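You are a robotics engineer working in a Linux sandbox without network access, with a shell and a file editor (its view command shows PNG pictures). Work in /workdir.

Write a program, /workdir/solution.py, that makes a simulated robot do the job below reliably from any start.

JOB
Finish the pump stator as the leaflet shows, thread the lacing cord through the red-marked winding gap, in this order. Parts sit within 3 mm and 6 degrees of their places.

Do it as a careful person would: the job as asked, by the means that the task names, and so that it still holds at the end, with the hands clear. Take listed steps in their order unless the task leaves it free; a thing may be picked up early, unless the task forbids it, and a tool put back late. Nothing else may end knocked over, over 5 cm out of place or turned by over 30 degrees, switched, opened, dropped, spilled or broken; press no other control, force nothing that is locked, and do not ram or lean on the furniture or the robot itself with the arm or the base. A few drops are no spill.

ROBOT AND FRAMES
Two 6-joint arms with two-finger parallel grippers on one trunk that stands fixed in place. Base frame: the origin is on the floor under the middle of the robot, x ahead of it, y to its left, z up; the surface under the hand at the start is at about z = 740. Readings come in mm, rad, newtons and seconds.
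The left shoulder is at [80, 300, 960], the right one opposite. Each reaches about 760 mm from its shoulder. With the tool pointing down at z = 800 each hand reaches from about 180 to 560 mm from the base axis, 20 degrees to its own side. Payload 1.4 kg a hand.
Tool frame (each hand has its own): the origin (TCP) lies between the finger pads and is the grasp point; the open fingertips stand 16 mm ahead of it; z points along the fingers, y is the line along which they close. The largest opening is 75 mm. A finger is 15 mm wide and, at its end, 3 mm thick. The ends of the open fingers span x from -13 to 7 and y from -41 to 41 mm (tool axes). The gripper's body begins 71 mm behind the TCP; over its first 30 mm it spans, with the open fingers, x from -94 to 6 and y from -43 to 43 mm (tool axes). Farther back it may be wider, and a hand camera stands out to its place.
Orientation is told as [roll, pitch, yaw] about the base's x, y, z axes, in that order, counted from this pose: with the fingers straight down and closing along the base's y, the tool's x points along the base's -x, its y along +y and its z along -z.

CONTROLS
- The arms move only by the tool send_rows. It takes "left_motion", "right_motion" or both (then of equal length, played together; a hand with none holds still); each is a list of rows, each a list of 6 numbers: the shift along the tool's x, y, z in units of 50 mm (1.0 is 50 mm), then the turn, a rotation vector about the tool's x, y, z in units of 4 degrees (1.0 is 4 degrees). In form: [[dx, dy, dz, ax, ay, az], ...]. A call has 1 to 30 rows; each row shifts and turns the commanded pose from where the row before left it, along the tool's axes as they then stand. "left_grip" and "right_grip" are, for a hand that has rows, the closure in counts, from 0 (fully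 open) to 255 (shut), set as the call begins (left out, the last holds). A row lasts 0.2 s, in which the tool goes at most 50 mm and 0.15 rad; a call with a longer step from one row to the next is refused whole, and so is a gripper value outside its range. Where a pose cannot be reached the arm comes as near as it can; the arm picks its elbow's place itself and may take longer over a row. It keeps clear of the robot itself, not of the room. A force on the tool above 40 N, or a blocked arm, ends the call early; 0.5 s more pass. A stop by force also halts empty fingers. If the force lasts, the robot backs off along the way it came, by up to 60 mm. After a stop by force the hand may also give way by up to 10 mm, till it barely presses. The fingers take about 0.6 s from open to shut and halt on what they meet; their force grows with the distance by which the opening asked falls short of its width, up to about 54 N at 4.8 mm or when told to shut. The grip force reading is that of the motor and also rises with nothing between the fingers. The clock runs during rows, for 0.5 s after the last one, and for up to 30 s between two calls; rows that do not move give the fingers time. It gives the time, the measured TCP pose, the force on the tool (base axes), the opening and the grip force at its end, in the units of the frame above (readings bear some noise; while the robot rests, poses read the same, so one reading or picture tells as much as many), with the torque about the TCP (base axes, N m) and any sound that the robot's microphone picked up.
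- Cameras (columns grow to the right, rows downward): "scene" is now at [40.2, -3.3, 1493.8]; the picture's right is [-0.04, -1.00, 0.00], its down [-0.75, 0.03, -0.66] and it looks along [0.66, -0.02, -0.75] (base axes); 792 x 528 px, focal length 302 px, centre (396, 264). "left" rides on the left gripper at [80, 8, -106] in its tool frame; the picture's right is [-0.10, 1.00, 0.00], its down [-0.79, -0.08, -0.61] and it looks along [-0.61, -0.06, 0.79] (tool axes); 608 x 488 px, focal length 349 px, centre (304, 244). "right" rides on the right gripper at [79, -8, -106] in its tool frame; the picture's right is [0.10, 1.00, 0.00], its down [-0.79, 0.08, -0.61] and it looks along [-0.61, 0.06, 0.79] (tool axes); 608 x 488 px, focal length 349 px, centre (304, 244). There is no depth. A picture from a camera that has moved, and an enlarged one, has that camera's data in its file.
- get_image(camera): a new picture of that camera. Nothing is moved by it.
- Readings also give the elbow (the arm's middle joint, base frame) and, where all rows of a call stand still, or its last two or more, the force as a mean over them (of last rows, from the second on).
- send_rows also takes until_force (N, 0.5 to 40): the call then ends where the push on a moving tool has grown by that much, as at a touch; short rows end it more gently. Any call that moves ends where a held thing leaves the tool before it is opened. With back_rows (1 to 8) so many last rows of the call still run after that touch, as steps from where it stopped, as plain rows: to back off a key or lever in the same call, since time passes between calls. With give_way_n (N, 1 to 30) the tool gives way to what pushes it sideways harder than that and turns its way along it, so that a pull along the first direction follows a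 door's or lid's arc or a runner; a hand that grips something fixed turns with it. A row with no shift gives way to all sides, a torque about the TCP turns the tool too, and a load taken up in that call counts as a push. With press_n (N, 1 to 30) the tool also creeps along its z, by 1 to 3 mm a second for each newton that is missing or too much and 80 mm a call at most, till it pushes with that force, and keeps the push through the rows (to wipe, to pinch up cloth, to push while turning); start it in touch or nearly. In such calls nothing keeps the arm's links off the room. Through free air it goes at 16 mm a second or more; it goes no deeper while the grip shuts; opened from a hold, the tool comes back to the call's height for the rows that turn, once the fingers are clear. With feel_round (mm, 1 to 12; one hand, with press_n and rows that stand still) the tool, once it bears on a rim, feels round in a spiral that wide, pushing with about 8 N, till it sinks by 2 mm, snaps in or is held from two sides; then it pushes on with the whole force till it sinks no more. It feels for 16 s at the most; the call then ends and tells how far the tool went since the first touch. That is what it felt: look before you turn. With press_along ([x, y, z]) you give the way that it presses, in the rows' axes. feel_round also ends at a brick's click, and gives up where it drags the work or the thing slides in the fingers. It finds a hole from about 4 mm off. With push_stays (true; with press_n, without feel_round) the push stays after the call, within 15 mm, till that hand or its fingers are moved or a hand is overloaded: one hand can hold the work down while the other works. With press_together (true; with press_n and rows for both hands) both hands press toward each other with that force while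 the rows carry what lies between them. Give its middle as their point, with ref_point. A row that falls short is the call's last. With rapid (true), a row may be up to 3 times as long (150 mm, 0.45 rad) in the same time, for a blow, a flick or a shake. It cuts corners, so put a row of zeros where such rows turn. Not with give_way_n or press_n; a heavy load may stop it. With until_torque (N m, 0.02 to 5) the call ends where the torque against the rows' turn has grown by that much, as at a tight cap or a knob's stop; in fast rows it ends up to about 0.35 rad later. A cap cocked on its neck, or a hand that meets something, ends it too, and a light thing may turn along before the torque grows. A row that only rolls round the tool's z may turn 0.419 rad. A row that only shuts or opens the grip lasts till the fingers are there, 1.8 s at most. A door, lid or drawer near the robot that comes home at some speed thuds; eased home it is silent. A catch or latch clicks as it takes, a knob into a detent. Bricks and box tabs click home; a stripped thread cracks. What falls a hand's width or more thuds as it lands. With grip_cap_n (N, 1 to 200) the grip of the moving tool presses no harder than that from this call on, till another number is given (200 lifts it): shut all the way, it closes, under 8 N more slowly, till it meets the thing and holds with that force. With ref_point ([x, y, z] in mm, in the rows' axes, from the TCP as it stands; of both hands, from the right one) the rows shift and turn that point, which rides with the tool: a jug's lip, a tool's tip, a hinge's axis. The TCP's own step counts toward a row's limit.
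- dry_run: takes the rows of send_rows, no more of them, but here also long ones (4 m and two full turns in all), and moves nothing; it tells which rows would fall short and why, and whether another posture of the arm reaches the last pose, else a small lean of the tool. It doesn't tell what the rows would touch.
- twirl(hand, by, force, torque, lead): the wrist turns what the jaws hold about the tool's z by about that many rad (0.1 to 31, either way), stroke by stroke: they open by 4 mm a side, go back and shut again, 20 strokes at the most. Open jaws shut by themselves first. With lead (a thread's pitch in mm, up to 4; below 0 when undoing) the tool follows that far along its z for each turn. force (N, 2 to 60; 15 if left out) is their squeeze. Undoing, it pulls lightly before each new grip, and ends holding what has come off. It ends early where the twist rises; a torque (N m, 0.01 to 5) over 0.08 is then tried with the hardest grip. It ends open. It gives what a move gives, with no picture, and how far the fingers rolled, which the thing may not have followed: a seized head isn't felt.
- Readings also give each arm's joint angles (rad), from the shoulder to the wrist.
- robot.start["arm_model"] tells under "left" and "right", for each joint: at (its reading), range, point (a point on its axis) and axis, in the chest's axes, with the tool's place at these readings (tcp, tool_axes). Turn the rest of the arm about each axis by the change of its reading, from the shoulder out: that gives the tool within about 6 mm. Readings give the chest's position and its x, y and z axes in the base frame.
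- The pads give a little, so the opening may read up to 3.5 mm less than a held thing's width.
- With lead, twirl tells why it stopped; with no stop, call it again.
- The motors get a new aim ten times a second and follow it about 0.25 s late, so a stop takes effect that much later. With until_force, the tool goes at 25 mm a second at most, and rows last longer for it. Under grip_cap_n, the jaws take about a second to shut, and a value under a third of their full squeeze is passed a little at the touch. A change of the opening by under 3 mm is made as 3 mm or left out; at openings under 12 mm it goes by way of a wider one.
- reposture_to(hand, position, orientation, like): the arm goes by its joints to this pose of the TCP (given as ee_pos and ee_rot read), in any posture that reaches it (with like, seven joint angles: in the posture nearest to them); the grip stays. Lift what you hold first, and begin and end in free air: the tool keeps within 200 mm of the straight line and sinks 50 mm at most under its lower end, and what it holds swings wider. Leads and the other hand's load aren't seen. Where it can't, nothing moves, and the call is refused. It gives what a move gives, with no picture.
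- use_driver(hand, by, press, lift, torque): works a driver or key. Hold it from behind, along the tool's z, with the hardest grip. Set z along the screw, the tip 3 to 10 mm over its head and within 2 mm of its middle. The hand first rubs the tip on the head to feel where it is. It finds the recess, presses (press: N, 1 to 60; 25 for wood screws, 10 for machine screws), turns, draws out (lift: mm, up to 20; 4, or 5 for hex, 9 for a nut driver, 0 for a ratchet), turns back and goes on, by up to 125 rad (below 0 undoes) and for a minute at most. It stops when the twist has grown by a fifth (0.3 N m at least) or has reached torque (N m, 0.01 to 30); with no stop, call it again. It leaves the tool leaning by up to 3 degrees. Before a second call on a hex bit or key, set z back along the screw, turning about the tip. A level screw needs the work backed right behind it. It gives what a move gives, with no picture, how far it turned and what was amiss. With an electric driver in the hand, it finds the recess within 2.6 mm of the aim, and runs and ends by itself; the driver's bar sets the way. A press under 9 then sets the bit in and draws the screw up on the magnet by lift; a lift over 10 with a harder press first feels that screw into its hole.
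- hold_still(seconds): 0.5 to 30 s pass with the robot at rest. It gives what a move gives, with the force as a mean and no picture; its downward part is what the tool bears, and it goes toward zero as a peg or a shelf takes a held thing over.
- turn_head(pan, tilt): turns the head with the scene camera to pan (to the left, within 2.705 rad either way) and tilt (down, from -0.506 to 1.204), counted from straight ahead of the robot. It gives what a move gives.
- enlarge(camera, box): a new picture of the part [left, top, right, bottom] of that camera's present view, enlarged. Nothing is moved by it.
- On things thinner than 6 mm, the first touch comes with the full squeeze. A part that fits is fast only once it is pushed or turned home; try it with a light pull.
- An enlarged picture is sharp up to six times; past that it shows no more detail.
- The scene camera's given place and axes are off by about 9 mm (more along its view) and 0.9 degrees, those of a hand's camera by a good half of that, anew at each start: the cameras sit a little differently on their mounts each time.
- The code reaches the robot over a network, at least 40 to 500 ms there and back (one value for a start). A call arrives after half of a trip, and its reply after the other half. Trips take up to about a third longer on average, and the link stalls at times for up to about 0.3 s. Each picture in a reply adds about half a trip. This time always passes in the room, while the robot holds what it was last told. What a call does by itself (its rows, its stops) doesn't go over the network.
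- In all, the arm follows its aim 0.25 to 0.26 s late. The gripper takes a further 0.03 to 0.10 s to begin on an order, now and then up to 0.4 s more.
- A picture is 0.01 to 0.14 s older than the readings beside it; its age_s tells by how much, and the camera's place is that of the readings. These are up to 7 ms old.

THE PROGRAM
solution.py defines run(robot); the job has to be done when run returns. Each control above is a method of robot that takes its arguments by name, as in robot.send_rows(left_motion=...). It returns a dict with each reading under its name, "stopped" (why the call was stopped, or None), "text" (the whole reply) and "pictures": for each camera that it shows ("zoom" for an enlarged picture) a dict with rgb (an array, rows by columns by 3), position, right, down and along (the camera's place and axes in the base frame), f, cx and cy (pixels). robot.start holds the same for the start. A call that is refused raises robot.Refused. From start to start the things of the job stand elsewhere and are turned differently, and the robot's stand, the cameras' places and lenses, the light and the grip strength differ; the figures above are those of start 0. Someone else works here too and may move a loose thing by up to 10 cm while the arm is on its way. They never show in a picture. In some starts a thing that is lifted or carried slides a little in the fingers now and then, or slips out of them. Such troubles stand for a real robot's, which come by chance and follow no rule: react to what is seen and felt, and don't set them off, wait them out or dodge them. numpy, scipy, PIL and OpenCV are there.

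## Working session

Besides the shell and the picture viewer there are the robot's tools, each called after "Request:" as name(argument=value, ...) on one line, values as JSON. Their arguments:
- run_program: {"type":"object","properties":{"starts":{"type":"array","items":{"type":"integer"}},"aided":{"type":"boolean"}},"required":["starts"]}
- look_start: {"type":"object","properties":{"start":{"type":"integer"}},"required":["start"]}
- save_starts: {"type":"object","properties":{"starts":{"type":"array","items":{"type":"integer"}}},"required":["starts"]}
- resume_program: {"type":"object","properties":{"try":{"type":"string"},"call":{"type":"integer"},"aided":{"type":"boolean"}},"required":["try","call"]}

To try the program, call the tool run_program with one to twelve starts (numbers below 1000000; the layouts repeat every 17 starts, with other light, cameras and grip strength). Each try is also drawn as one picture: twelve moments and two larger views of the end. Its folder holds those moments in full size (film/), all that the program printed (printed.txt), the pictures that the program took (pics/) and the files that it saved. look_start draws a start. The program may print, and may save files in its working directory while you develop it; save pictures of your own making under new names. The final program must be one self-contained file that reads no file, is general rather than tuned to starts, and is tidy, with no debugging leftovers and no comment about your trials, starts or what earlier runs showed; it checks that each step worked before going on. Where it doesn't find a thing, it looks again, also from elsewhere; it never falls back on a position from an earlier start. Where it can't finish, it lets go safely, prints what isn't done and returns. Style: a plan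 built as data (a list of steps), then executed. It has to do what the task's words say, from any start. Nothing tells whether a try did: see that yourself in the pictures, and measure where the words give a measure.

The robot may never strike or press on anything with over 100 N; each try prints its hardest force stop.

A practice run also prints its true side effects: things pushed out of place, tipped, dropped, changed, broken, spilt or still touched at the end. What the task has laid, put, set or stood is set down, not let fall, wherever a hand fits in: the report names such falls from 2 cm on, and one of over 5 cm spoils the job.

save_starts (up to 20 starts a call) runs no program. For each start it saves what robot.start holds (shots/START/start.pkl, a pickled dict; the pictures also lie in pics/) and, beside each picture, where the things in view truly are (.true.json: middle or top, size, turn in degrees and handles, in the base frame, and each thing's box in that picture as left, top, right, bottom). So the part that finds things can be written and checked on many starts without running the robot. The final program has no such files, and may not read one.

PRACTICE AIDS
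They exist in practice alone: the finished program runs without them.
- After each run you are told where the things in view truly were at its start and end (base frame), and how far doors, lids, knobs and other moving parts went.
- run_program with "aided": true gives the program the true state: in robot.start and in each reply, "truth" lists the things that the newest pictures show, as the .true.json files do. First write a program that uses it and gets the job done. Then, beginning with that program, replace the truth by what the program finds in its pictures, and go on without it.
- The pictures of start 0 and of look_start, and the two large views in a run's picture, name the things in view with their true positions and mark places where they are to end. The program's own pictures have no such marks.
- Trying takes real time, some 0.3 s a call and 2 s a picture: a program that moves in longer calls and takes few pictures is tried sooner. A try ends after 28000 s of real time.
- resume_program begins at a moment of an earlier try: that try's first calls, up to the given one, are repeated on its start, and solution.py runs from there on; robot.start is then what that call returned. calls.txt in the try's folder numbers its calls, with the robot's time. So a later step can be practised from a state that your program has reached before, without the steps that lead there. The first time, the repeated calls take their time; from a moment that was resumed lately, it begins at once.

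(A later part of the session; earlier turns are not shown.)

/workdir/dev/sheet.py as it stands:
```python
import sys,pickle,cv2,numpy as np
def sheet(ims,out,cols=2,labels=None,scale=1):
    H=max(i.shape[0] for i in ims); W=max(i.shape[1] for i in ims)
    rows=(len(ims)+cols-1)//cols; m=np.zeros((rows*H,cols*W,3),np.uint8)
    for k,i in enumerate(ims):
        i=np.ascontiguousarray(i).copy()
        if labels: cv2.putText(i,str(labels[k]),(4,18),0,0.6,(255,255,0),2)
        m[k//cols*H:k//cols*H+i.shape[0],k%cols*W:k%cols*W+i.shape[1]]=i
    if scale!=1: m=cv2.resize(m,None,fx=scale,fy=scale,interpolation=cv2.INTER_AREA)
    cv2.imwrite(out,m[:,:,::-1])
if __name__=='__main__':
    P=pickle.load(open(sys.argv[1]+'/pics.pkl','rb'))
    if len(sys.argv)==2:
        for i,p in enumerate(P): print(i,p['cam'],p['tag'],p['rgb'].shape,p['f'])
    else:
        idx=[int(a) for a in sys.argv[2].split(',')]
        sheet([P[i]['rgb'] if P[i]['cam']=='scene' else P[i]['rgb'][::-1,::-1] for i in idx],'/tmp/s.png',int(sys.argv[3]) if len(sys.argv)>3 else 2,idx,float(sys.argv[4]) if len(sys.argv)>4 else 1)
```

```bash
cd /workdir/dev; cat hands.py work.py lace.py
```

```text
from grips import *

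# ---------------------------------------------------------------- taking hold of parts


class Lost(Trouble):
    """A part is not where it should be."""

    def __init__(self, part):
        super().__init__(f"the {part.NAME} is not where it should be")
        self.part = part


class Hands(Planner):
    DRIFT = np.diag(spread(0.8, 0.4) ** 2)
    SNUG = np.r_[1.2, 0.4, 1.2, np.radians([1, 2, 1])]
    SLID = np.r_[5, 0.4, 5, np.radians([1.5, 10, 1.5])]

    def settle(self, arm, goal, tolerance, tries=5):
        """Bring the tool to the goal by its readings, but no deeper than what it bears on."""
        moving = arm.glide(goal)
        for _ in range(tries):
            miss = twist_to(arm.tool, goal)[:3]
            log("  settle", miss, arm.force)
            miss[2] *= miss[2] > 0 or arm.force[2] < 3.5
            if not moving or np.linalg.norm(miss * (1, 1, 0.7)) < tolerance:
                break
            moving = arm.glide(shift(0.8 * miss) @ arm.aim)

    def lead(self, arm, carried, goal, way, step, force=3.5, steer=0.6):
        """Advance a pose that rides on the tool along this way to the goal; False if it bears on something first."""
        lag = max(arm.lag @ way, 0)
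        for _ in range(30):
            here = arm.tool @ carried
            miss = twist_to(here, goal)
            ahead = miss[:3] @ way
            log("  lead", ahead, miss[:3] - ahead * way, "lag", arm.lag, arm.force)
            if ahead < 1.2:
                return True
            if -arm.force @ way > force or arm.lag @ way > lag + 12:
                break
            advance = min(ahead, max(ahead / 2, 2.5), step) * way + steer * (miss[:3] - ahead * way)
            turning = steer * miss[3:] * (np.linalg.norm(miss[3:]) > np.radians(1))
            if not arm.glide(nudged(here, np.r_[advance, turning]) @ inv(here) @ arm.aim, pause=2):
                break
        return False

    def exposed(self, part):
        """Points along a part that are not sunk in a rack, the stator or a hand."""
        points = apply(part.T, part.spine(0, part.LENGTH))
        covered = self.solid_for(None, HERE, part)(points)
        return points if covered.all() else points[~covered]

    def look_at(self, arm, part, doubt, tries=1):
        """Find a part in a hand's own picture, as that arm's readings place it."""
        stray = np.sqrt(np.diag(doubt)[:3].max())
        view = self.screen(self.photo(arm, part.centre, part.LENGTH + 25 + 5 * stray), part)
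        fit = locate(part, [view], part.T, doubt, tries)
        log("look", arm.name, part.NAME, fit.share, fit.count, twist_to(part.T, fit.T),
            np.sqrt(np.diag(fit.covariance))[:3] if fit.count else None, view=view, items=[(part, fit.T)])
        if fit.share < 0.45 or fit.count < 15:
            return None
        part.T = fit.T
        return fit

    def lookout(self, arm, part, tool):
        """A posture near this hold from which the part is seen from another side."""
        near = arm.joints_for(tool @ shift(-Z * self.BACK_OFF))
        unwanted = np.array([unit(part.centre - (tool @ arm.mount)[:3, 3]), part.T[:3, 2]])

        def cost(sights, postures):
            return np.abs(postures - near) @ (2, 2, 1, 1, 1, 0.5) + 10 * np.maximum(np.abs(sights @ unwanted.T) - 0.8, 0).sum(1)

        others = [arm.partner.joints] if arm.partner.held else []
        return self.vantage(arm, self.exposed(part), part, cost, (0 if others else 15, 70), (170, 240), others)

    def grasp(self, arm, part, hold, doubt):
        """Steer the open hand onto a part by its own pictures, and shut it."""
        opening, before = hold.width + self.GAPE, part.centre
        for tries in (8, 24):
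            self.travel(arm, self.lookout(arm, part, part.T @ hold.T), opening)
            fit = self.look_at(arm, part, np.diag(doubt ** 2), tries)
            if fit:
                break
        else:
            raise Lost(part)
        if part.racked and not arm.partner.held:
            self.move_racks(before, part.centre - before, part)
        self.travel(arm, arm.joints_for(part.T @ hold.T @ shift(-Z * self.BACK_OFF)))
        self.settle(arm, part.T @ hold.T @ shift(-Z * 14), 2.5)
        self.look_at(arm, part, fit.covariance + 2 * self.DRIFT, 3)
        self.settle(arm, part.T @ hold.T, 1.2)
        astray = twist_to(HERE, inv(part.T @ hold.T) @ arm.tool)
        arm.rest(5, opening=0)
        log("closed", arm.opening, astray, arm.force)
        if not -3.5 < arm.opening - hold.width < 2 or arm.opening < min(hold.width - 2, 0.7):
            self.back_off(arm, opening)
            raise Trouble(f"the fingers missed the {part.NAME}")
        arm.keep(part, Hold(hold.T @ nudged(HERE, astray * (1, 0, 1, 0, 1, 0)), hold.width))

    def back_off(self, arm, opening):
        arm.rest(4, opening=opening)
        arm.held = None
        arm.glide(arm.aim @ shift(-Z * (self.BACK_OFF + 10)))

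    def move_racks(self, place, way, without):
        """Where one part of a rack proves to stand elsewhere, so does the rest of that rack."""
        way = way * (1, 1, 0)
        self.racks = [(middle + way * (np.linalg.norm(middle - place) < 200), half) for middle, half in self.racks]
        for part in self.standing([without]):
            if not part.seated and np.linalg.norm(part.centre - place) < 200:
                part.T = shift(way) @ part.T

    def slack(self, arm, doubt):
        """The covariance of the held part's pose for this doubt in the tool's frame."""
        lever = leverage(arm.tool, (arm.tool @ arm.in_hand)[:3, 3])
        return lever @ np.diag(doubt ** 2) @ lever.T

    def fit_held(self, arm, view):
        """Find the held part in its own hand's picture. Gives the covariance of its pose in the fingers."""
        part, prior = arm.held, arm.tool @ inv(arm.hold.T)
        self.screen(view, part)
        fit = refine(part, [view], arm.tool @ arm.in_hand, self.slack(arm, self.SNUG), (8, 5, 3, 2), prior)
        if fit.share < 0.7:
            other = locate(part, [view], prior, self.slack(arm, self.SLID), 8, 2)
            log("  wide", other.share, other.count, twist_to(HERE, inv(prior) @ other.T))
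            if other.share > max(fit.share + 0.25, 0.6):
                log("SLID")
                fit, arm.hold = other, Hold(inv(other.T) @ arm.tool, arm.hold.width)
        log("held", part.NAME, fit.share, fit.count, twist_to(HERE, inv(prior) @ fit.T), view=view, items=[(part, fit.T)])
        if fit.share < 0.3 and arm.opening < 0.7:
            raise Lost(part)
        if fit.share >= 0.3:
            arm.in_hand = inv(arm.tool) @ fit.T
        part.T = arm.tool @ arm.in_hand
        return fit.covariance if fit.share >= 0.3 else self.slack(arm, self.SNUG)

    def inspect(self, arm):
        part = arm.held
        part.T = arm.tool @ arm.in_hand
        self.fit_held(arm, self.photo(arm, part.centre, part.LENGTH + 40))

    def pick(self, chain):
        (arm, hold), part = chain.links[0], chain.part
        part.T = chain.start
        self.grasp(arm, part, hold, np.r_[7, 7, 2.5, np.radians([2, 2, 2])] if part.racked else spread(2.5, 2))
        part.seated = False
        arm.glide(shift(Z * 40) @ arm.aim, 6)
        self.inspect(arm)

    def hand_over(self, chain):
        (giver, given), (taker, taken) = chain.links[:2]
        part = giver.held
        self.travel(giver, giver.joints_for(self.meeting(giver, given, taken)))
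        self.inspect(giver)
        if giver.hold is given:
            checkpoint(self, "meeting")
            self.grasp(taker, part, taken, spread(4, 2))
            self.back_off(giver, given.width + self.GAPE)
            self.inspect(taker)

    def study(self, part):
        """Find out from two sides how a lying part lies; the head's camera has told roughly where."""
        arm = min(self.arms, key=lambda arm: np.linalg.norm(arm.linkage.root[:3, 3] - part.centre))
        sight, level = unit(part.centre - self.head[:3, 3]), unit(np.cross(Z, part.T[:3, 2]))
        doubt = np.diag(spread(3, 3) ** 2)
        doubt[:3, :3] += np.outer(sight, sight) * 7 ** 2
        doubt[3:, 3:] += np.outer(level, level) * np.radians(10) ** 2
        guesses = []
        for S in (HERE, shift(Z * part.LENGTH) @ turn(X, 180)):
            lever = leverage(shift(part.centre), (part.T @ S)[:3, 3])
            guesses += [(0, part.T @ S @ turn(Z, roll), lever @ doubt @ lever.T) for roll in (0, 90)]
        for elevations in ((65, 85), (25, 40)):
            def cost(sights, postures):
                return np.abs(postures - arm.joints).max(1) + 5 * np.abs(sights @ part.T[:3, 2])

            self.travel(arm, self.vantage(arm, self.exposed(part), part, cost, elevations, (170, 240)))
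            view = self.screen(self.photo(arm, part.centre, part.LENGTH + 70), part)
            fits = [(merit, locate(part, [view], T, doubt + self.DRIFT, 12)) for merit, T, doubt in guesses]
            guesses = sorted([(merit + fit.merit, fit.T, fit.covariance) for merit, fit in fits if fit.share > 0.3], key=lambda guess: -guess[0])
            log("study", [(round(m, 2), round(f.merit, 2), round(f.share, 2), apply(f.T, part.middle).round(1), f.T[2, :3].round(2)) for m, f in fits],
                view=view, items=[(part, guesses[0][1])] if guesses else [])
            if not guesses:
                raise Lost(part)
            part.T = guesses[0][1]
        for _ in range(3):
            gap = self.gap(np.insert(apply(part.T, part.spots), 3, 0, 1), [part])
            part.T = shift(-Z * np.clip(gap, -1.2, 1.2)) @ part.T
from hands import *

# ---------------------------------------------------------------- putting parts in


class Fitter(Hands):
    def post(self, arm, tools, points, part):
        """Send the other hand's camera to where it sees these points from the side while the arm's tool takes these poses."""
        watcher = arm.partner
        own = unit(points.mean(0) - (tools[0] @ arm.mount)[:3, 3])

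        def cost(sights, postures):
            return np.abs(postures - watcher.joints).max(1) + 10 * np.maximum(np.abs(sights @ own) - 0.5, 0)

        others = [arm.joints_for(tool) for tool in tools]
        try:
            self.travel(watcher, self.vantage(watcher, points, part, cost, (15, 60), (220, 320), others, True))
        except Trouble as trouble:
            log("no post", trouble)
            return
        if not watcher.trimmed:
            self.sight_stator(self.photo(watcher, Z * 25, 200), 12)

    def watch(self, arm, point, span, part):
        """A picture of a part from an arm's camera that the stator has set right, or None."""
        local = apply(inv(arm.camera), point)
        if not (arm.trimmed and local[2] < 400 and (np.abs(local[:2]) < local[2] * arm.lens[1] / arm.lens[0] / 2).all()):
            return None
        view = self.photo(arm, point, span)
        self.sight_stator(view)
        return self.screen(view, part)

    def measure(self, arm, seat, span=125):
        """Set the held part's pose right by pictures of it with the stator; True if both hands' cameras agree on it."""
        part = arm.held
        part.T = arm.tool @ arm.in_hand
        point = (part.centre + seat.over(seat.T, seat.STROKE)[:3, 3]) / 2
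        view = self.photo(arm, point, span)
        placed = self.sight_stator(view, 4 if arm.trimmed else 16)
        held = 4 * self.fit_held(arm, view)
        lever = leverage(HERE, part.T[:3, 3])
        placed = self.DRIFT * (2 if arm.trimmed else 12) if placed is None else 4 * lever @ placed @ lever.T + self.DRIFT / 4
        view = self.watch(arm.partner, point, span, part)
        if not view:
            return False
        fit, slack = locate(part, [view], part.T, placed + held, 3), self.slack(arm, self.SLID)
        if fit.share < 0.85:
            other = locate(part, [view], part.T, placed + slack, 12)
            log("  wide", fit.share, fit.merit, "->", other.share, other.merit, twist_to(part.T, other.T))
            if other.merit > fit.merit + 0.12:
                fit, held = other, slack
        miss = twist_to(part.T, fit.T)
        log("watched", fit.share, fit.count, miss, view=view, items=[(part, fit.T)])
        if fit.share < 0.5 or fit.count < 12:
            return False
        arm.trim(nudged(part.T, placed @ np.linalg.solve(placed + held, miss)) @ inv(part.T))
        arm.in_hand, part.T = inv(arm.tool) @ fit.T, fit.T
        if (np.array(apart(inv(arm.hold.T), arm.in_hand)) > (3, 5)).any():
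            log("SLID by watcher")
            arm.hold = Hold(inv(arm.in_hand), arm.hold.width)
        return True

    def enter(self, arm, seat, chain, strict):
        """Line the held part up with the seat's mouth and lead it in; True if the pictures show it inside."""
        def lead(lift, step):
            self.lead(arm, arm.in_hand, seat.over(chain.way, lift), -seat.out, step, seat.FORCE)

        self.measure(arm, seat)
        lead(seat.STROKE + 4, 3)
        for _ in range(6):
            self.measure(arm, seat)
            _, miss = seat.offset(arm.held.T)
            log("AT", _ - seat.STROKE, miss)
            if np.linalg.norm(miss) < seat.PLAY:
                break
            arm.glide(shift(-0.8 * miss) @ arm.aim)
        checkpoint(self, "mouth")
        lead(max(seat.STROKE - seat.ENTRY, chain.lift), 3)
        agreed = self.measure(arm, seat)
        lift, miss = seat.offset(arm.held.T)
        log("ENTRY", agreed, lift - seat.STROKE, miss)
        return lift < seat.STROKE - 1.8 and np.linalg.norm(miss) < seat.ASTRAY and (agreed or not strict)

    def insert(self, chain, seat):
        """Put the held part into its seat and let go; False if it has slid so that it needs another hold."""
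        arm, hold = chain.links[0]
        part = arm.held
        tools = [seat.over(chain.way, lift) @ hold.T for lift in (seat.STROKE, chain.lift, seat.STROKE + self.APPROACH)]
        self.travel(arm, arm.joints_for(tools[-1]))
        points = np.vstack([apply(seat.over(chain.way, seat.STROKE + 4), part.spine(0, part.LENGTH * 0.6)),
                            apply(seat.T, part.spine(*part.SHOWN))])
        self.post(arm, tools, points, part)
        checkpoint(self, "approach")
        self.measure(arm, seat, 200)
        for attempt in range(6):
            if arm.hold is not hold:
                return False
            self.lead(arm, arm.in_hand, seat.over(chain.way, seat.STROKE + self.HOVER), -seat.out, 14, 8)
            if self.enter(arm, seat, chain, attempt < 2):
                break
            arm.glide(seat.over(arm.aim, seat.ENTRY + 20), 5)
        else:
            raise Trouble(f"the {part.NAME} would not go in")
        self.lead(arm, arm.in_hand, seat.over(chain.way, chain.lift), -seat.out, 7, seat.FORCE + 2.5, 0.2)
        checkpoint(self, "release")
        self.measure(arm, seat)
        log("RELEASE", seat.offset(part.T))
        arm.let_go(5)
        part.seated, seat.part, seat.arm = True, part, arm
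        arm.glide(seat.over(arm.aim, seat.RETREAT), 6)
        return True

    def examine(self, seat):
        """Find how the part has come to rest in its seat, from both hands."""
        part = seat.part
        point = apply(seat.T, Z * np.mean(part.SHOWN))
        views = [view for view in (self.watch(arm, point, 130, part) for arm in self.arms) if view]
        fits = [refine(part, views, T, np.r_[0.8, 0.8, 0.8, np.radians([2, 2, 2])], (6, 4, 2.5, 2)) for T in seat.rests]
        fit = max(fits, key=lambda fit: fit.merit)
        for view in views:
            log("examine", view.arm.name, [round(fit.merit, 2) for fit in fits], view=view, items=[(part, fit.T)])
        log("SEATED", fit.share, fit.count, twist_to(HERE, inv(seat.T) @ fit.T))
        log_truth(part.NAME)
        part.T = fit.T
        return fit

    def place(self, seat):
        for _ in range(12):
            holder = next((arm for arm in self.arms if arm.held), None)
            chain = self.chain(seat, [part for part in self.parts if isinstance(part, seat.kind) and not part.seated], holder)
            if not holder:
                self.pick(chain)
            elif len(chain.links) > 1:
                self.hand_over(chain)
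            elif self.insert(chain, seat):
                return
        raise Trouble("it keeps sliding in the fingers")
from work import *

# ---------------------------------------------------------------- threading the cord


class Lacer(Fitter):
    PULL = 10.0

    def push_on(self, seat):
        """Pinch the cord just behind the bodkin, and push the bodkin in as far as the stack's rim lets the fingers."""
        arm, part = seat.arm, seat.part
        corner = shift(Gripper.BACK[1][-1], 0, Gripper.TIP) @ inv(tool_axes(0, 54))
        start = shift(part.tail * (1, 1, 0) + 3 * seat.out + Z) @ turn(Z, Stator.GAP + 180)
        goal = station(Stator.GAP, Stator.OUTSIDE - 0.5, 1) @ turn(Z, 180)
        self.settle(arm, start @ inv(corner), 1.5)
        log("pinch", view=self.photo(arm.partner, part.tail, 120))
        arm.rest(5, opening=0)
        log("cord", arm.opening)
        self.lead(arm, corner, goal, -seat.out, 4, seat.FORCE)
        log("pushed", view=self.photo(arm.partner, part.centre, 120))
        arm.rest(4, opening=12)
        arm.glide(seat.over(arm.aim, 10), 5)

    def point_hold(self, arm, part):
        """The hold that gets most of the bodkin's point where it stands out into the bore."""
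        heading = np.degrees(np.arctan2(*-part.T[1::-1, 2]))
        options = []
        for reach, tilt in itertools.product(range(6, 17), range(16, 46, 3)):
            tool = shift(apply(part.T, Z * reach)) @ tool_axes(heading, tilt) @ shift(-Gripper.FRONT, 0, 4.5 - Gripper.TIP)
            spare = arm.spare(np.array([tool, shift(Z * 60) @ tool])).min()
            gap = self.room_at(arm, tool, part.width + 8, part) if spare > 5 else 0
            if gap > 0.5:
                options.append((scarce(gap, 3.5, 14) + scarce(spare, 45, 60) - reach, Hold(inv(part.T) @ tool, part.width)))
                log("  option", reach, tilt, gap, spare) if options[-1][0] <= min(o[0] for o in options) else None
        if not options:
            raise Trouble("the bodkin's point can't be reached")
        return min(options, key=lambda option: option[0])[1]

    def take_point(self, seat):
        arm, part = seat.arm, seat.part
        hold = self.point_hold(arm, part)
        tool = part.T @ hold.T
        arm.glide(shift(Z * 30 + seat.out * 10) @ arm.aim, 8)
        self.travel(arm, arm.joints_for(shift(Z * 40) @ tool), hold.width + 8)
        self.sight_stator(self.photo(arm, Z * 20, 170), 12)
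        self.lead(arm, HERE, shift(Z * 12) @ tool, -Z, 10)
        self.sight_stator(self.photo(arm, Z * 20, 150), 4)
        self.lead(arm, HERE, tool, -Z, 4)
        log("astride", view=self.photo(arm.partner, part.T[:3, 3], 100), items=[(part, part.T)])
        arm.rest(5, opening=0)
        log("closed", arm.opening)
        if arm.opening < 0.7:
            arm.rest(4, opening=hold.width + 8)
            arm.glide(shift(Z * 40) @ arm.aim, 8)
            raise Trouble("the fingers missed the bodkin's point")
        arm.keep(part, Hold(inv(part.T) @ arm.tool, hold.width))

    def pull(self, arm, goal):
        if not arm.glide(goal @ inv(arm.in_hand), 5, until_force=self.PULL):
            raise Trouble(f"the cord would not run: {arm.stopped}")
        arm.held.T = arm.tool @ arm.in_hand
        log("pulled", arm.held.tail, arm.force, arm.opening, view=self.photo(arm.partner, (arm.held.tail + (-50, -50, 0)) / 2, 260))

    def resting_place(self, arm):
        """A free spot on the bench for the held bodkin, its eye near the gap."""
        part = arm.held
        level = shift(-part.tail) @ part.T
        exit = station(Stator.GAP, Stator.OUTSIDE)[:3, 3]
        options = []
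        for angle, radius, yaw in itertools.product(range(160, 250, 10), range(110, 170, 10), range(-60, 91, 15)):
            T = shift(station(angle, radius, BENCH + 2)[:3, 3]) @ turn(Z, yaw) @ level
            if arm.spare(np.array([T, shift(Z * 150) @ T]) @ inv(arm.in_hand)).min() > 20:
                options.append((np.linalg.norm(apply(T, Z * (part.LENGTH + 40)) - exit) + abs(yaw) / 5, len(options), T))
        for _, _, T in sorted(options):
            if all(self.clearance(arm, arm.joints_for(shift(Z * up) @ T @ inv(arm.in_hand))) > 12 for up in (20, 50, 80, 110, 150)):
                return T
        raise Trouble("there is no place to lay the bodkin")

    def draw_through(self, seat):
        arm, part = seat.arm, seat.part
        self.pull(arm, shift(Z * 3 - seat.out * (part.tail @ seat.out - 34)) @ part.T)
        self.pull(arm, shift(Z * 60) @ part.T)
        self.pull(arm, shift(Z * 90) @ part.T)
        checkpoint(self, "drawn")
        place = self.resting_place(arm)
        log("place", apply(place, Z * 58), place[:3, 2])
        self.pull(arm, shift(Z * 170) @ place)
        self.pull(arm, shift(Z * 20) @ place)
        self.lead(arm, arm.in_hand, shift(-Z * 8) @ place, -Z, 3)
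        part.T = place
        self.back_off(arm, 20)
```

```bash
cd /workdir/dev; cat e11.py off.py devlog.py ov.py py; cat ../solution.py; free -m; nproc; du -sh ../runs; df -h /workdir | tail -1
```

```text
import devlog,traceback,os
from lace import *
def setup(robot,cls):
    b=cls(robot)
    for arm in b.arms:
        ok=b.find_mount(arm)
        arm.follow(arm.swing(arm.told,b.parked(arm)))
        if not ok: b.find_mount(arm)
    assert b.find_stator()
    b.survey({BlueSleeve:1,YellowSleeve:1,RedSleeve:1,Separator:3,Wedge:6})
    T=b.find_bodkin((-60,-150,BENCH))
    b.parts.append(Bodkin(T))
    for arm in b.arms:
        b.calibrate(arm); log('offsets',list(np.degrees(arm.offsets).round(2)),arm.linkage.root[:3,3])
        if arm.name=='left': b.travel(arm,b.parked(arm))
    checkpoint(b,'setup')
    return b
def run(robot):
    start=int(os.getcwd().split('start')[-1])
    robot=devlog.Spy(robot)
    try:
        b=setup(robot,Lacer)
        if start in (0,18,24,1,4,7,13):
            b.study(b.parts[-1]); log_truth('bodkin'); checkpoint(b,'studied')
            seats=[Gap()]
        else:
            seats=[Lead(k) for k in (RedSleeve,YellowSleeve,BlueSleeve)]
        for seat in seats:
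            log('=====',seat.name)
            b.place(seat); b.examine(seat)
            b.seat=seat; checkpoint(b,'placed')
            if isinstance(seat,Gap):
                b.push_on(seat); b.examine(seat); checkpoint(b,'pushed')
                b.take_point(seat); checkpoint(b,'taken'); b.draw_through(seat)
                b.travel(seat.arm,b.parked(seat.arm)); log('end',view=b.photo(None,np.array([-70,-30,-50.]),300)); log_truth('bodkin')
    except Exception:
        log(traceback.format_exc())
import devlog,pickle,time
devlog.STATE['offline']=True
from grips import *
class R: pass
def bench(S,cls=Planner,done=False):
    r=R(); r.start=pickle.load(open('/workdir/shots/0/start.pkl','rb'))
    b=cls(r); b.calibration.move_base(shift(-S[0]+5,-S[1]+5,-835))
    for k in range(6): b.parts.append(Wedge(shift(-49,140+36*k,-87),True))
    for k in range(3): b.parts.append(Separator(shift(-69,-245-48*k,-83),True))
    for k,c in enumerate((BlueSleeve,RedSleeve,YellowSleeve)): b.parts.append(c(shift(-70,-390-37*k,-75),True))
    b.racks=[(np.r_[p.T[:2,3],BENCH+p.RACK/2],np.array([25,28,p.RACK/2])) for p in b.parts]
    b.racks+=[(np.array([-69,-245,BENCH])+m,np.array(h)) for m,h in Separator.RACK_END]
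    for a in b.arms: a.read=b.parked(a).copy(); a.told=a.read.copy()
    if done:
        for p,s in zip(b.parts,[Slot(a) for a in Stator.OPEN_SLOTS]+[Pocket(a) for a in Stator.POCKETS]+[Lead(k) for k in (BlueSleeve,RedSleeve,YellowSleeve)]): p.T,p.seated=s.T,True
    return b
LAY=[(600,50),(550,50),(550,0),(600,0),(550,100),(500,150),(550,-50),(600,-50)]
SOF={0:0,1:1,4:1,5:1,9:1,13:1,15:1,2:2,3:3,8:3,14:3,6:4,12:4,7:5,16:5,10:6,11:7}
def show(b,seat,parts):
    t=time.time()
    try:
        c=b.chain(seat,parts); links,part=c.links,c.part
        cost=b.delivery_cost(*links[-1],seat,c.way,None)[0]; H=holds_for(seat.kind)
        gaps=[round(b.finger_gap(a,h,a2,h2)) for (a,h),(a2,h2) in zip(links,links[1:])]
        tool=seat.over(c.way,c.lift)@links[-1][1].T; arm=links[-1][0]; pk=c.start@links[0][1].T
        print(f'{seat.name:34} y={part.T[1,3]:.0f}',[(a.name[0],H.index(h)) for a,h in links],gaps,f'cost {cost:.0f} lift {c.lift:.0f} lean {apart(c.way,seat.T)[1]:.0f} tilt {np.degrees(np.arccos(-tool[2,2])):.0f} gap {b.room_at(arm,tool,links[-1][1].width+3,part):.1f} spare {arm.spare(tool):.0f} | pick gap {b.room_at(links[0][0],pk,links[0][1].width+13,part):.1f} spare {links[0][0].spare(pk):.0f} hc {links[0][1].cost:.1f} {time.time()-t:.1f}s')
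        return c
    except Trouble as e:
        print(seat.name,e,f'{time.time()-t:.1f}s')
"""development logging: log() prints to log.txt and keeps overlays"""
import builtins,time,os,pickle,cv2,numpy as np
import vision
np.set_printoptions(precision=2,suppress=True,linewidth=200)
T0=time.time(); N=[0]; STATE={}
def fmt(a):
    if isinstance(a,(float,np.floating)): return f'{a:.2f}'
    if isinstance(a,np.ndarray) and a.shape==(6,) and STATE.get('deg',True): return str(np.r_[a[:3],np.degrees(a[3:])])
    return str(a).replace('np.float64','').replace('np.float32','').replace('array','')
def overlay(view,items):
    im=view.rgb.copy()
    for shape,T in items:
        e=vision.seen_edges(shape,T,view)
        if len(e)==0: continue
        e=vision.moved(T,e); px,n,_=vision.image_edges(view,e); off,st=vision.seek_edges(view,e,2.5)
        for p,o,s in zip(px,off,st):
            cv2.circle(im,(int(round(p[0])),int(round(p[1]))),1,(0,255,0) if s>0.2 and abs(o)<1.2 else (255,0,255),-1)
    return im[::-1,::-1] if view.size[0]<700 else im
def log(*a,view=None,items=()):
    tag=''
    if view is not None and not STATE.get('offline'):
        os.makedirs('ov',exist_ok=True); N[0]+=1; tag=f'[ov{N[0]}]'
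        cv2.imwrite(f'ov/{N[0]:03d}.jpg',overlay(view,items)[:,:,::-1])
        pickle.dump(dict(png=cv2.imencode('.png',view.rgb)[1],f=view.f,centre=view.centre,T=view.T,items=[(type(s).__name__,T) for s,T in items]),open(f'ov/{N[0]:03d}.pkl','wb'))
    line=f"{time.time()-T0:5.0f} c{STATE.get('calls',0)} t{STATE.get('time',0):.0f} "+' '.join(fmt(x) for x in a)+' '+tag
    if STATE.get('offline'): print(line)
    else:
        with open('log.txt','a') as f: f.write(line+'\n')
builtins.log=log
class Spy:
    """counts calls, keeps the truth"""
    def __init__(s,robot):
        s.r=robot; s.start=robot.start; s.Refused=robot.Refused; s.truth=robot.start.get('truth')
        log('wall clock',time.time())
    def __getattr__(s,name):
        def call(**k):
            r=getattr(s.r,name)(**k); STATE['calls']=STATE.get('calls',0)+1
            if 'time' in r: STATE['time']=r['time']
            if r.get('truth'): s.truth=STATE['truth']=r['truth']
            if r.get('stopped'): log('STOPPED',r['stopped'])
            snd=[l for l in r.get('text','').split('\n') if 'sound' in l or 'heard' in l or 'short' in l]
            if snd: log('TEXT',snd)
            return r
        return call
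import copy
def checkpoint(b,tag=''):
    """save the program's state beside the number of calls made"""
    if STATE.get('offline'): return
    holders=[b]+b.arms; robot=b.robot
    for h in holders: h.robot=None
    try:
        os.makedirs('cp',exist_ok=True); pickle.dump(b,open(f"cp/{STATE['calls']}.pkl",'wb'))
    finally:
        for h in holders: h.robot=robot
    log('CHECKPOINT',STATE['calls'],tag)
builtins.checkpoint=checkpoint
def restore(robot,run,call,cls=None):
    b=pickle.load(open(f'/workdir/runs/{run}/cp/{call}.pkl','rb')); STATE['calls']=call
    if cls: b.__class__=cls
    for h in [b]+b.arms: h.robot=robot
    for a in b.arms:
        if not hasattr(a,'untrimmed'): a.untrimmed=None
    for p in b.parts: p.__dict__={**type(p)(p.T).__dict__,**p.__dict__}
    return b
def load(run,k):
    d=pickle.load(open(f'/workdir/runs/{run}/ov/{k:03d}.pkl','rb'))
    rgb=cv2.imdecode(d['png'],1); T=d['T']
    v=vision.View(dict(rgb=rgb,f=d['f'],cx=d['centre'][0]+.5,cy=d['centre'][1]+.5,right=T[:3,0],down=T[:3,1],along=T[:3,2],position=T[:3,3]))
    v.items=d['items']; return v

def log_truth(name):
    for t in STATE.get('truth',[]) if isinstance(STATE.get('truth',[]),list) else STATE['truth']['things']:
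        if name.split()[-1] in t['name'] and t.get('centre',[0,0,0])[2]>795 or 'bodkin' in name and 'bodkin' in t['name']:
            log('TRUTH',t['name'],t.get('centre'),'yaw',t.get('yaw'),'tilt',t.get('tilt'),t.get('foot_top_z'))
builtins.log_truth=log_truth
import sys,cv2
from sheet import sheet
run=sys.argv[1]; idx=[int(a) for a in sys.argv[2].split(',')]
sheet([cv2.imread(f'/workdir/runs/{run}/ov/{i:03d}.jpg')[:,:,::-1] for i in idx],'/tmp/s.png',int(sys.argv[3]) if len(sys.argv)>3 else 2,idx,float(sys.argv[4]) if len(sys.argv)>4 else 1)
#!/bin/bash
OMP_NUM_THREADS=1 PYTHONPATH=/workdir/dev:$PYTHONPATH exec python3 "$@"
import sys
sys.path.insert(0,'/workdir/dev')
from e11 import run
               total        used        free      shared  buff/cache   available
Mem:            3984         264        3811          13          65        3719
Swap:              0           0           0
2
1.4G	../runs
/dev/vda        252G  2.9G   79G   4% /
```

```bash
cd /workdir/runs; ls; ls 019_start0 019_start0/film; grep -n -v "settle\|  lead" 019_start0/log.txt | sed -n '25,200p' | cut -c1-260
```

```text
002_start0
003_start7
004_start7
005_start7
006_start0
007_start16
008_start0
008_start19
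008_start24
009_start0
009_start19
010_start0
010_start19
011_start0
012_start0
012_start19
013_start0
014_start0
015_start0
016_start0
016_start18
016_start28
017_start0
017_start18
017_start24
018_start0
018_start10
018_start18
018_start2
018_start24
019_start0
019_start18
019_start24
019_start0:
calls.txt
cp
film
film.png
log.txt
ov
pics
printed.txt
solution.py

019_start0/film:
00_0s.png
01_6s.png
02_29s.png
03_46s.png
04_67s.png
05_88s.png
06_111s.png
07_124s.png
08_150s.png
09_167s.png
10_200s.png
11_221s.png
25:  124 c34 t101 study [((0.68), (0.69), (0.76), ([ -80.7, -149.4,  -81.1]), ([ 1.  , -0.01,  0.  ])), ((0.61), (0.48), (0.5), ([ -81. , -149.6,  -80.6]), ([ 0.02, -1.  ,  0.  ])), ((0.59), (0.33), (0.32), ([ -81.1, -151.3,  -80.6]), ([-0., -1.,  0.])), ((0.4
26:  124 c34 t101 TRUTH lacing bodkin [517.0, -105.0, 755.0] yaw -91.00 tilt 0 [754.0, 757.0] 
27:  124 c34 t101 CHECKPOINT 34 studied 
28:  124 c34 t101 ===== bodkin in the marked gap 
29:  128 c34 t101 chain 8.43 [('right', 10)] 15.00 
30:  128 c34 t101 vantage right 1.00 1 [  51.51 -110.04  149.77] 
31:  136 c36 t111 look right lacing bodkin 0.91 111 [ 2.03 -0.83 -2.48 -0.33  0.08 -0.04] [0.42 1.05 1.26] [ov15]
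33:  140 c39 t116 look right lacing bodkin 0.87 111 [-1.92  0.13 -0.11 -0.44  0.07  0.15] [0.15 1.39 0.48] [ov16]
36:  145 c42 t121 closed 3.50 [-0.92 -0.81 -0.43  0.25 -0.26 -0.14] [-1.98 -0.53  0.52] 
37:  152 c44 t124 held lacing bodkin 0.79 27 [ 1.15 -0.08 -0.43  0.06 -0.5   0.17] [ov17]
38:  154 c44 t124 chain 4.54 [('right', 102)] 15.00 
39:  167 c45 t130 vantage left 0.65 1 [-120.39  273.56   82.21] 
40:  179 c47 t135 stator left 0.70 235 [-3.81 -0.11 -1.09 -0.23  0.19 -0.01] [ov18]
41:  179 c47 t135 CHECKPOINT 47 approach 
42:  183 c48 t135 stator right 0.82 51 [-1.83  1.99 -1.53  0.    0.13  0.14] [ov19]
43:  183 c48 t135 held lacing bodkin 0.79 27 [ 1.15 -0.14 -0.48  0.04 -0.46  0.21] [ov20]
44:  186 c49 t135 stator left 0.62 108 [-0.27  0.33  0.05 -0.   -0.    0.03] [ov21]
45:  186 c49 t135 watched 0.96 85 [ 1.71  0.85 -0.63  0.3  -0.02 -0.09] [ov22]
51:  202 c54 t144 stator right 0.80 57 [-0.11  1.09 -0.1   0.02 -0.    0.02] [ov23]
52:  202 c54 t144   wide 0.70 23 [ 2.73 -0.04 -0.83  0.05 -2.27  0.18] 
53:  202 c54 t144 held lacing bodkin 0.65 22 [ 1.19 -0.11 -0.42  0.02 -0.51  0.15] [ov24]
54:  205 c55 t144 stator left 0.54 45 [-1.04 -0.49  0.15  0.    0.04 -0.06] [ov25]
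55:  206 c55 t144 watched 0.94 83 [ 0.93  0.77 -0.54 -0.08 -0.13 -0.16] [ov26]
60:  216 c59 t149 stator right 0.84 56 [ 0.36  0.17  0.11 -0.02 -0.03  0.01] [ov27]
61:  216 c59 t149 held lacing bodkin 0.74 26 [ 1.23 -0.11 -0.43  0.01 -0.55  0.12] [ov28]
62:  219 c60 t149 stator left 0.57 50 [-1.03 -0.44  0.15 -0.    0.05 -0.06] [ov29]
63:  219 c60 t149 watched 0.94 79 [-0.91 -0.32 -0.33 -0.23 -0.05  0.2 ] [ov30]
64:  219 c60 t149 AT 6.73 [-0.71  0.71 -0.44] 
65:  219 c60 t149 CHECKPOINT 60 mouth 
72:  239 c66 t157 stator right 0.81 60 [ 0.09 -0.41 -0.01  0.04 -0.11  0.1 ] [ov31]
73:  239 c66 t157 held lacing bodkin 0.85 29 [ 1.13 -0.16 -0.43 -0.01 -0.43  0.17] [ov32]
74:  242 c67 t157 stator left 0.52 50 [-1.06 -0.47  0.16 -0.    0.05 -0.06] [ov33]
75:  242 c67 t157 watched 0.87 48 [ 0.19  0.29 -0.15 -0.05 -0.16 -0.01] [ov34]
76:  242 c67 t157 ENTRY True -9.26 [-0.06  0.06 -0.02] 
84:  264 c73 t167 CHECKPOINT 73 release 
85:  266 c74 t167 stator right 0.67 84 [ 0.09  0.04  0.39  0.07 -0.07  0.15] [ov35]
86:  266 c74 t167 held lacing bodkin 0.74 26 [ 1.18 -0.08 -0.42  0.03 -0.5   0.12] [ov36]
87:  269 c75 t167 stator left 0.32 37 [-0.63  0.29  0.19 -0.02  0.04  0.16] [ov37]
88:  269 c75 t167   wide 0.55 0.44 -> 0.55 0.44 [ 0.01  0.01 -0.25  0.02 -0.02 -0.  ] 
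89:  269 c75 t167 watched 0.55 6 [ 0.21  0.33 -0.26 -0.    0.03  0.03] [ov38]
90:  269 c75 t167 RELEASE ((16.510287025583096), ([-0.28,  0.28, -0.28])) 
91:  277 c78 t172 stator left 0.54 105 [ 0.1  -0.08 -0.01  0.02 -0.03  0.08] [ov39]
92:  279 c79 t172 stator right 0.76 83 [ 1.26 -2.02  0.11  0.   -0.11 -0.04] [ov40]
93:  280 c79 t172 examine left [(0.32), (0.38), (0.24), (0.21), (0.25), (0.19), (0.4), (0.25), (0.32), (0.26), (0.3), (0.19), (0.46), (0.25), (0.34), (0.17), (0.27), (0.17), (0.28), (0.21), (0.3), (0.26)] [ov41]
94:  280 c79 t172 examine right [(0.32), (0.38), (0.24), (0.21), (0.25), (0.19), (0.4), (0.25), (0.32), (0.26), (0.3), (0.19), (0.46), (0.25), (0.34), (0.17), (0.27), (0.17), (0.28), (0.21), (0.3), (0.26)] [ov42]
95:  280 c79 t172 SEATED 0.58 30 [ 5.01  0.08 15.83 -0.26  0.64  0.06] 
96:  280 c79 t172 TRUTH lacing bodkin [552.0, 2.0, 836.0] yaw -138.00 tilt 0 [835.0, 838.0] 
97:  280 c79 t172 CHECKPOINT 79 placed 
100:  286 c82 t177 pinch [ov43]
101:  289 c83 t180 cord 0.00 
109:  310 c90 t187 pushed [ov44]
110:  317 c93 t191 stator left 0.57 109 [ 0.24 -0.1  -0.04  0.02 -0.03  0.06] [ov45]
111:  319 c94 t191 stator right 0.87 75 [ 0.33  0.18  0.28 -0.13 -0.15  0.13] [ov46]
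112:  320 c94 t191 examine left [(0.42), (0.54), (0.26), (0.2), (0.18), (0.19), (0.17), (0.13), (0.21), (0.23), (0.21), (0.28), (0.17), (0.21), (0.17), (0.23), (0.22), (0.21), (0.21), (0.18), (0.19), (0.16)] [ov47]
113:  320 c94 t191 examine right [(0.42), (0.54), (0.26), (0.2), (0.18), (0.19), (0.17), (0.13), (0.21), (0.23), (0.21), (0.28), (0.17), (0.21), (0.17), (0.23), (0.22), (0.21), (0.21), (0.18), (0.19), (0.16)] [ov48]
114:  320 c94 t191 SEATED 0.68 28 [ 4.1  -0.04 -2.46  0.76  0.2  90.02] 
115:  320 c94 t191 TRUTH lacing bodkin [564.0, 16.0, 837.0] yaw -137.00 tilt 90 [835.0, 840.0] 
116:  320 c94 t191 CHECKPOINT 94 pushed 
117:  320 c94 t191   option 6 37 3.14 8.95 
118:  320 c94 t191   option 7 37 2.44 9.86 
119:  331 c98 t204 stator right 0.61 252 [ 0.22  2.19  0.9   0.18 -0.09  0.38] [ov49]
127:  339 c105 t213 stator right 0.71 101 [-0.92  0.5  -0.1  -0.04 -0.01 -0.01] [ov50]
132:  346 c109 t218 astride [ov51]
133:  351 c110 t220 closed 2.00 
134:  351 c110 t220 CHECKPOINT 110 taken 
135:  354 c111 t221 STOPPED stopped in row 2 (right hand): the force on the tool changed by as much as was asked; the commanded pose now lies on the row's line, as far along as the tool got 
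136:  354 c111 t221 Traceback (most recent call last):
137:  File "/workdir/dev/e11.py", line 34, in run
138:    b.take_point(seat); checkpoint(b,'taken'); b.draw_through(seat)
139:                                               ~~~~~~~~~~~~~~^^^^^^
140:  File "/workdir/dev/lace.py", line 81, in draw_through
141:    self.pull(arm, shift(Z * 3 - seat.out * (part.tail @ seat.out - 34)) @ part.T)
142:    ~~~~~~~~~^^^^^^^^^^^^^^^^^^^^^^^^^^^^^^^^^^^^^^^^^^^^^^^^^^^^^^^^^^^^^^^^^^^^^
143:  File "/workdir/dev/lace.py", line 60, in pull
144:    raise Trouble(f"the cord would not run: {arm.stopped}")
145:arm.Trouble: the cord would not run: stopped in row 2 (right hand): the force on the tool changed by as much as was asked; the commanded pose now lies on the row's line, as far along as the tool got
146: 
```

```bash
cd /workdir/runs; cat 019_start0/calls.txt | tail -45 | cut -c1-220; cat 019_start0/printed.txt | tail
```

```text
67 158.4 s enlarge
68 160.1 s send_rows
69 161.4 s send_rows
70 162.7 s send_rows
71 164.0 s send_rows
72 165.3 s send_rows
73 166.6 s send_rows
74 166.7 s enlarge
75 167.7 s enlarge
76 170.0 s send_rows
77 171.9 s send_rows
78 172.1 s enlarge
79 172.6 s enlarge
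80 175.9 s send_rows
81 177.4 s send_rows
82 177.5 s enlarge
83 179.5 s send_rows
84 180.8 s send_rows
85 182.1 s send_rows
86 183.4 s send_rows
87 184.7 s send_rows
88 185.9 s send_rows
89 187.2 s send_rows
90 187.4 s enlarge
91 189.0 s send_rows
92 190.9 s send_rows
93 191.1 s enlarge
94 191.6 s enlarge
95 195.1 s send_rows
96 200.2 s send_rows
97 204.0 s send_rows
98 204.2 s enlarge
99 206.6 s send_rows
100 207.9 s send_rows
101 209.2 s send_rows
102 210.5 s send_rows
103 211.7 s send_rows
104 213.0 s send_rows
105 213.2 s enlarge
106 215.2 s send_rows
107 216.5 s send_rows
108 217.8 s send_rows
109 217.9 s enlarge
110 219.9 s send_rows
111 221.1 s send_rows
```

```bash
cd /workdir/dev; ./py ov.py 019_start0 41,42,43,44,47,48,50,51 2 1; sed -n '96,136p' ../runs/019_start0/log.txt | cut -c1-200
```

```text
  280 c79 t172 TRUTH lacing bodkin [552.0, 2.0, 836.0] yaw -138.00 tilt 0 [835.0, 838.0] 
  280 c79 t172 CHECKPOINT 79 placed 
  283 c80 t176   settle [1.21 0.43 3.6 ] [ 2.3   1.63 -1.29] 
  285 c81 t177   settle [1.   0.13 0.32] [-1.27 -0.36 -0.92] 
  286 c82 t177 pinch [ov43]
  289 c83 t180 cord 0.00 
  289 c83 t180   lead 20.03 [ 0.14 -0.14  0.22] lag [1.77 0.48 2.99] [-0.07  0.29  0.15] 
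  292 c84 t181   lead 15.22 [-0.21  0.21 -5.25] lag [ 0.98  0.2  -2.21] [-2.27 -1.18  0.87] 
  296 c85 t182   lead 12.28 [-0.49  0.49 -0.75] lag [ 1.3   1.36 -0.9 ] [-1.34 -0.86  0.72] 
  300 c86 t183   lead 8.33 [-0.16  0.16 -0.99] lag [ 1.38  1.38 -1.54] [-2.26 -1.24  0.36] 
  303 c87 t185   lead 2.53 [ 0.03 -0.03 -2.53] lag [ 0.24 -0.   -3.61] [-1.78 -1.14  0.03] 
  306 c88 t186   lead 1.37 [ 0.11 -0.11  0.99] lag [ 1.25  0.85 -1.67] [-3.03 -1.62  1.28] 
  309 c89 t187   lead 0.21 [ 0.7  -0.7   0.07] lag [ 2.05  0.37 -1.97] [-1.93 -1.2   0.56] 
  310 c90 t187 pushed [ov44]
  317 c93 t191 stator left 0.57 109 [ 0.24 -0.1  -0.04  0.02 -0.03  0.06] [ov45]
  319 c94 t191 stator right 0.87 75 [ 0.33  0.18  0.28 -0.13 -0.15  0.13] [ov46]
  320 c94 t191 examine left [(0.42), (0.54), (0.26), (0.2), (0.18), (0.19), (0.17), (0.13), (0.21), (0.23), (0.21), (0.28), (0.17), (0.21), (0.17), (0.23), (0.22), (0.21), (0.21), (0.18), (0.19), (0.1
  320 c94 t191 examine right [(0.42), (0.54), (0.26), (0.2), (0.18), (0.19), (0.17), (0.13), (0.21), (0.23), (0.21), (0.28), (0.17), (0.21), (0.17), (0.23), (0.22), (0.21), (0.21), (0.18), (0.19), (0.
  320 c94 t191 SEATED 0.68 28 [ 4.1  -0.04 -2.46  0.76  0.2  90.02] 
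  320 c94 t191 TRUTH lacing bodkin [564.0, 16.0, 837.0] yaw -137.00 tilt 90 [835.0, 840.0] 
  320 c94 t191 CHECKPOINT 94 pushed 
  320 c94 t191   option 6 37 3.14 8.95 
  320 c94 t191   option 7 37 2.44 9.86 
  331 c98 t204 stator right 0.61 252 [ 0.22  2.19  0.9   0.18 -0.09  0.38] [ov49]
  331 c98 t204   lead 29.88 [0.15 2.63 0.  ] lag [-0.6   1.24 -3.06] [-5.19 -3.08 -0.95] 
  333 c99 t207   lead 20.50 [0.96 1.   0.  ] lag [ 0.3   1.19 -3.68] [0.21 0.21 0.71] 
  334 c100 t208   lead 9.82 [1.09 0.54 0.  ] lag [ 1.01  1.33 -3.  ] [2.26 1.34 0.9 ] 
  335 c101 t209   lead 6.22 [ 0.69 -0.24  0.  ] lag [ 1.26  0.87 -4.31] [-2.89 -2.16  0.6 ] 
  336 c102 t210   lead 1.63 [-0.49 -0.53  0.  ] lag [ 0.5   0.44 -2.83] [0.55 0.29 0.39] 
  337 c103 t212   lead 1.30 [-0.7  -0.44  0.  ] lag [-0.    0.21 -4.13] [0.47 0.21 0.55] 
  338 c104 t213   lead -3.81 [0.65 0.01 0.  ] lag [ 0.92  0.4  -0.31] [3.27 1.55 0.46] 
  339 c105 t213 stator right 0.71 101 [-0.92  0.5  -0.1  -0.04 -0.01 -0.01] [ov50]
  339 c105 t213   lead 8.28 [-0.27  0.53  0.  ] lag [ 0.92  0.4  -0.31] [3.27 1.55 0.46] 
  341 c106 t215   lead 4.58 [-0.06  0.44  0.  ] lag [ 0.97  0.63 -0.61] [1.51 0.64 0.86] 
  343 c107 t216   lead 2.44 [-0.38 -0.06  0.  ] lag [ 0.62  0.39 -0.98] [1.91 0.84 0.91] 
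  345 c108 t218   lead -1.23 [0.15 0.16 0.  ] lag [0.92 0.57 0.26] [ 1.33  0.42 -0.07] 
  346 c109 t218 astride [ov51]
  351 c110 t220 closed 2.00 
  351 c110 t220 CHECKPOINT 110 taken 
  354 c111 t221 STOPPED stopped in row 2 (right hand): the force on the tool changed by as much as was asked; the commanded pose now lies on the row's line, as far along as the tool got 
  354 c111 t221 Traceback (most recent call last):
```

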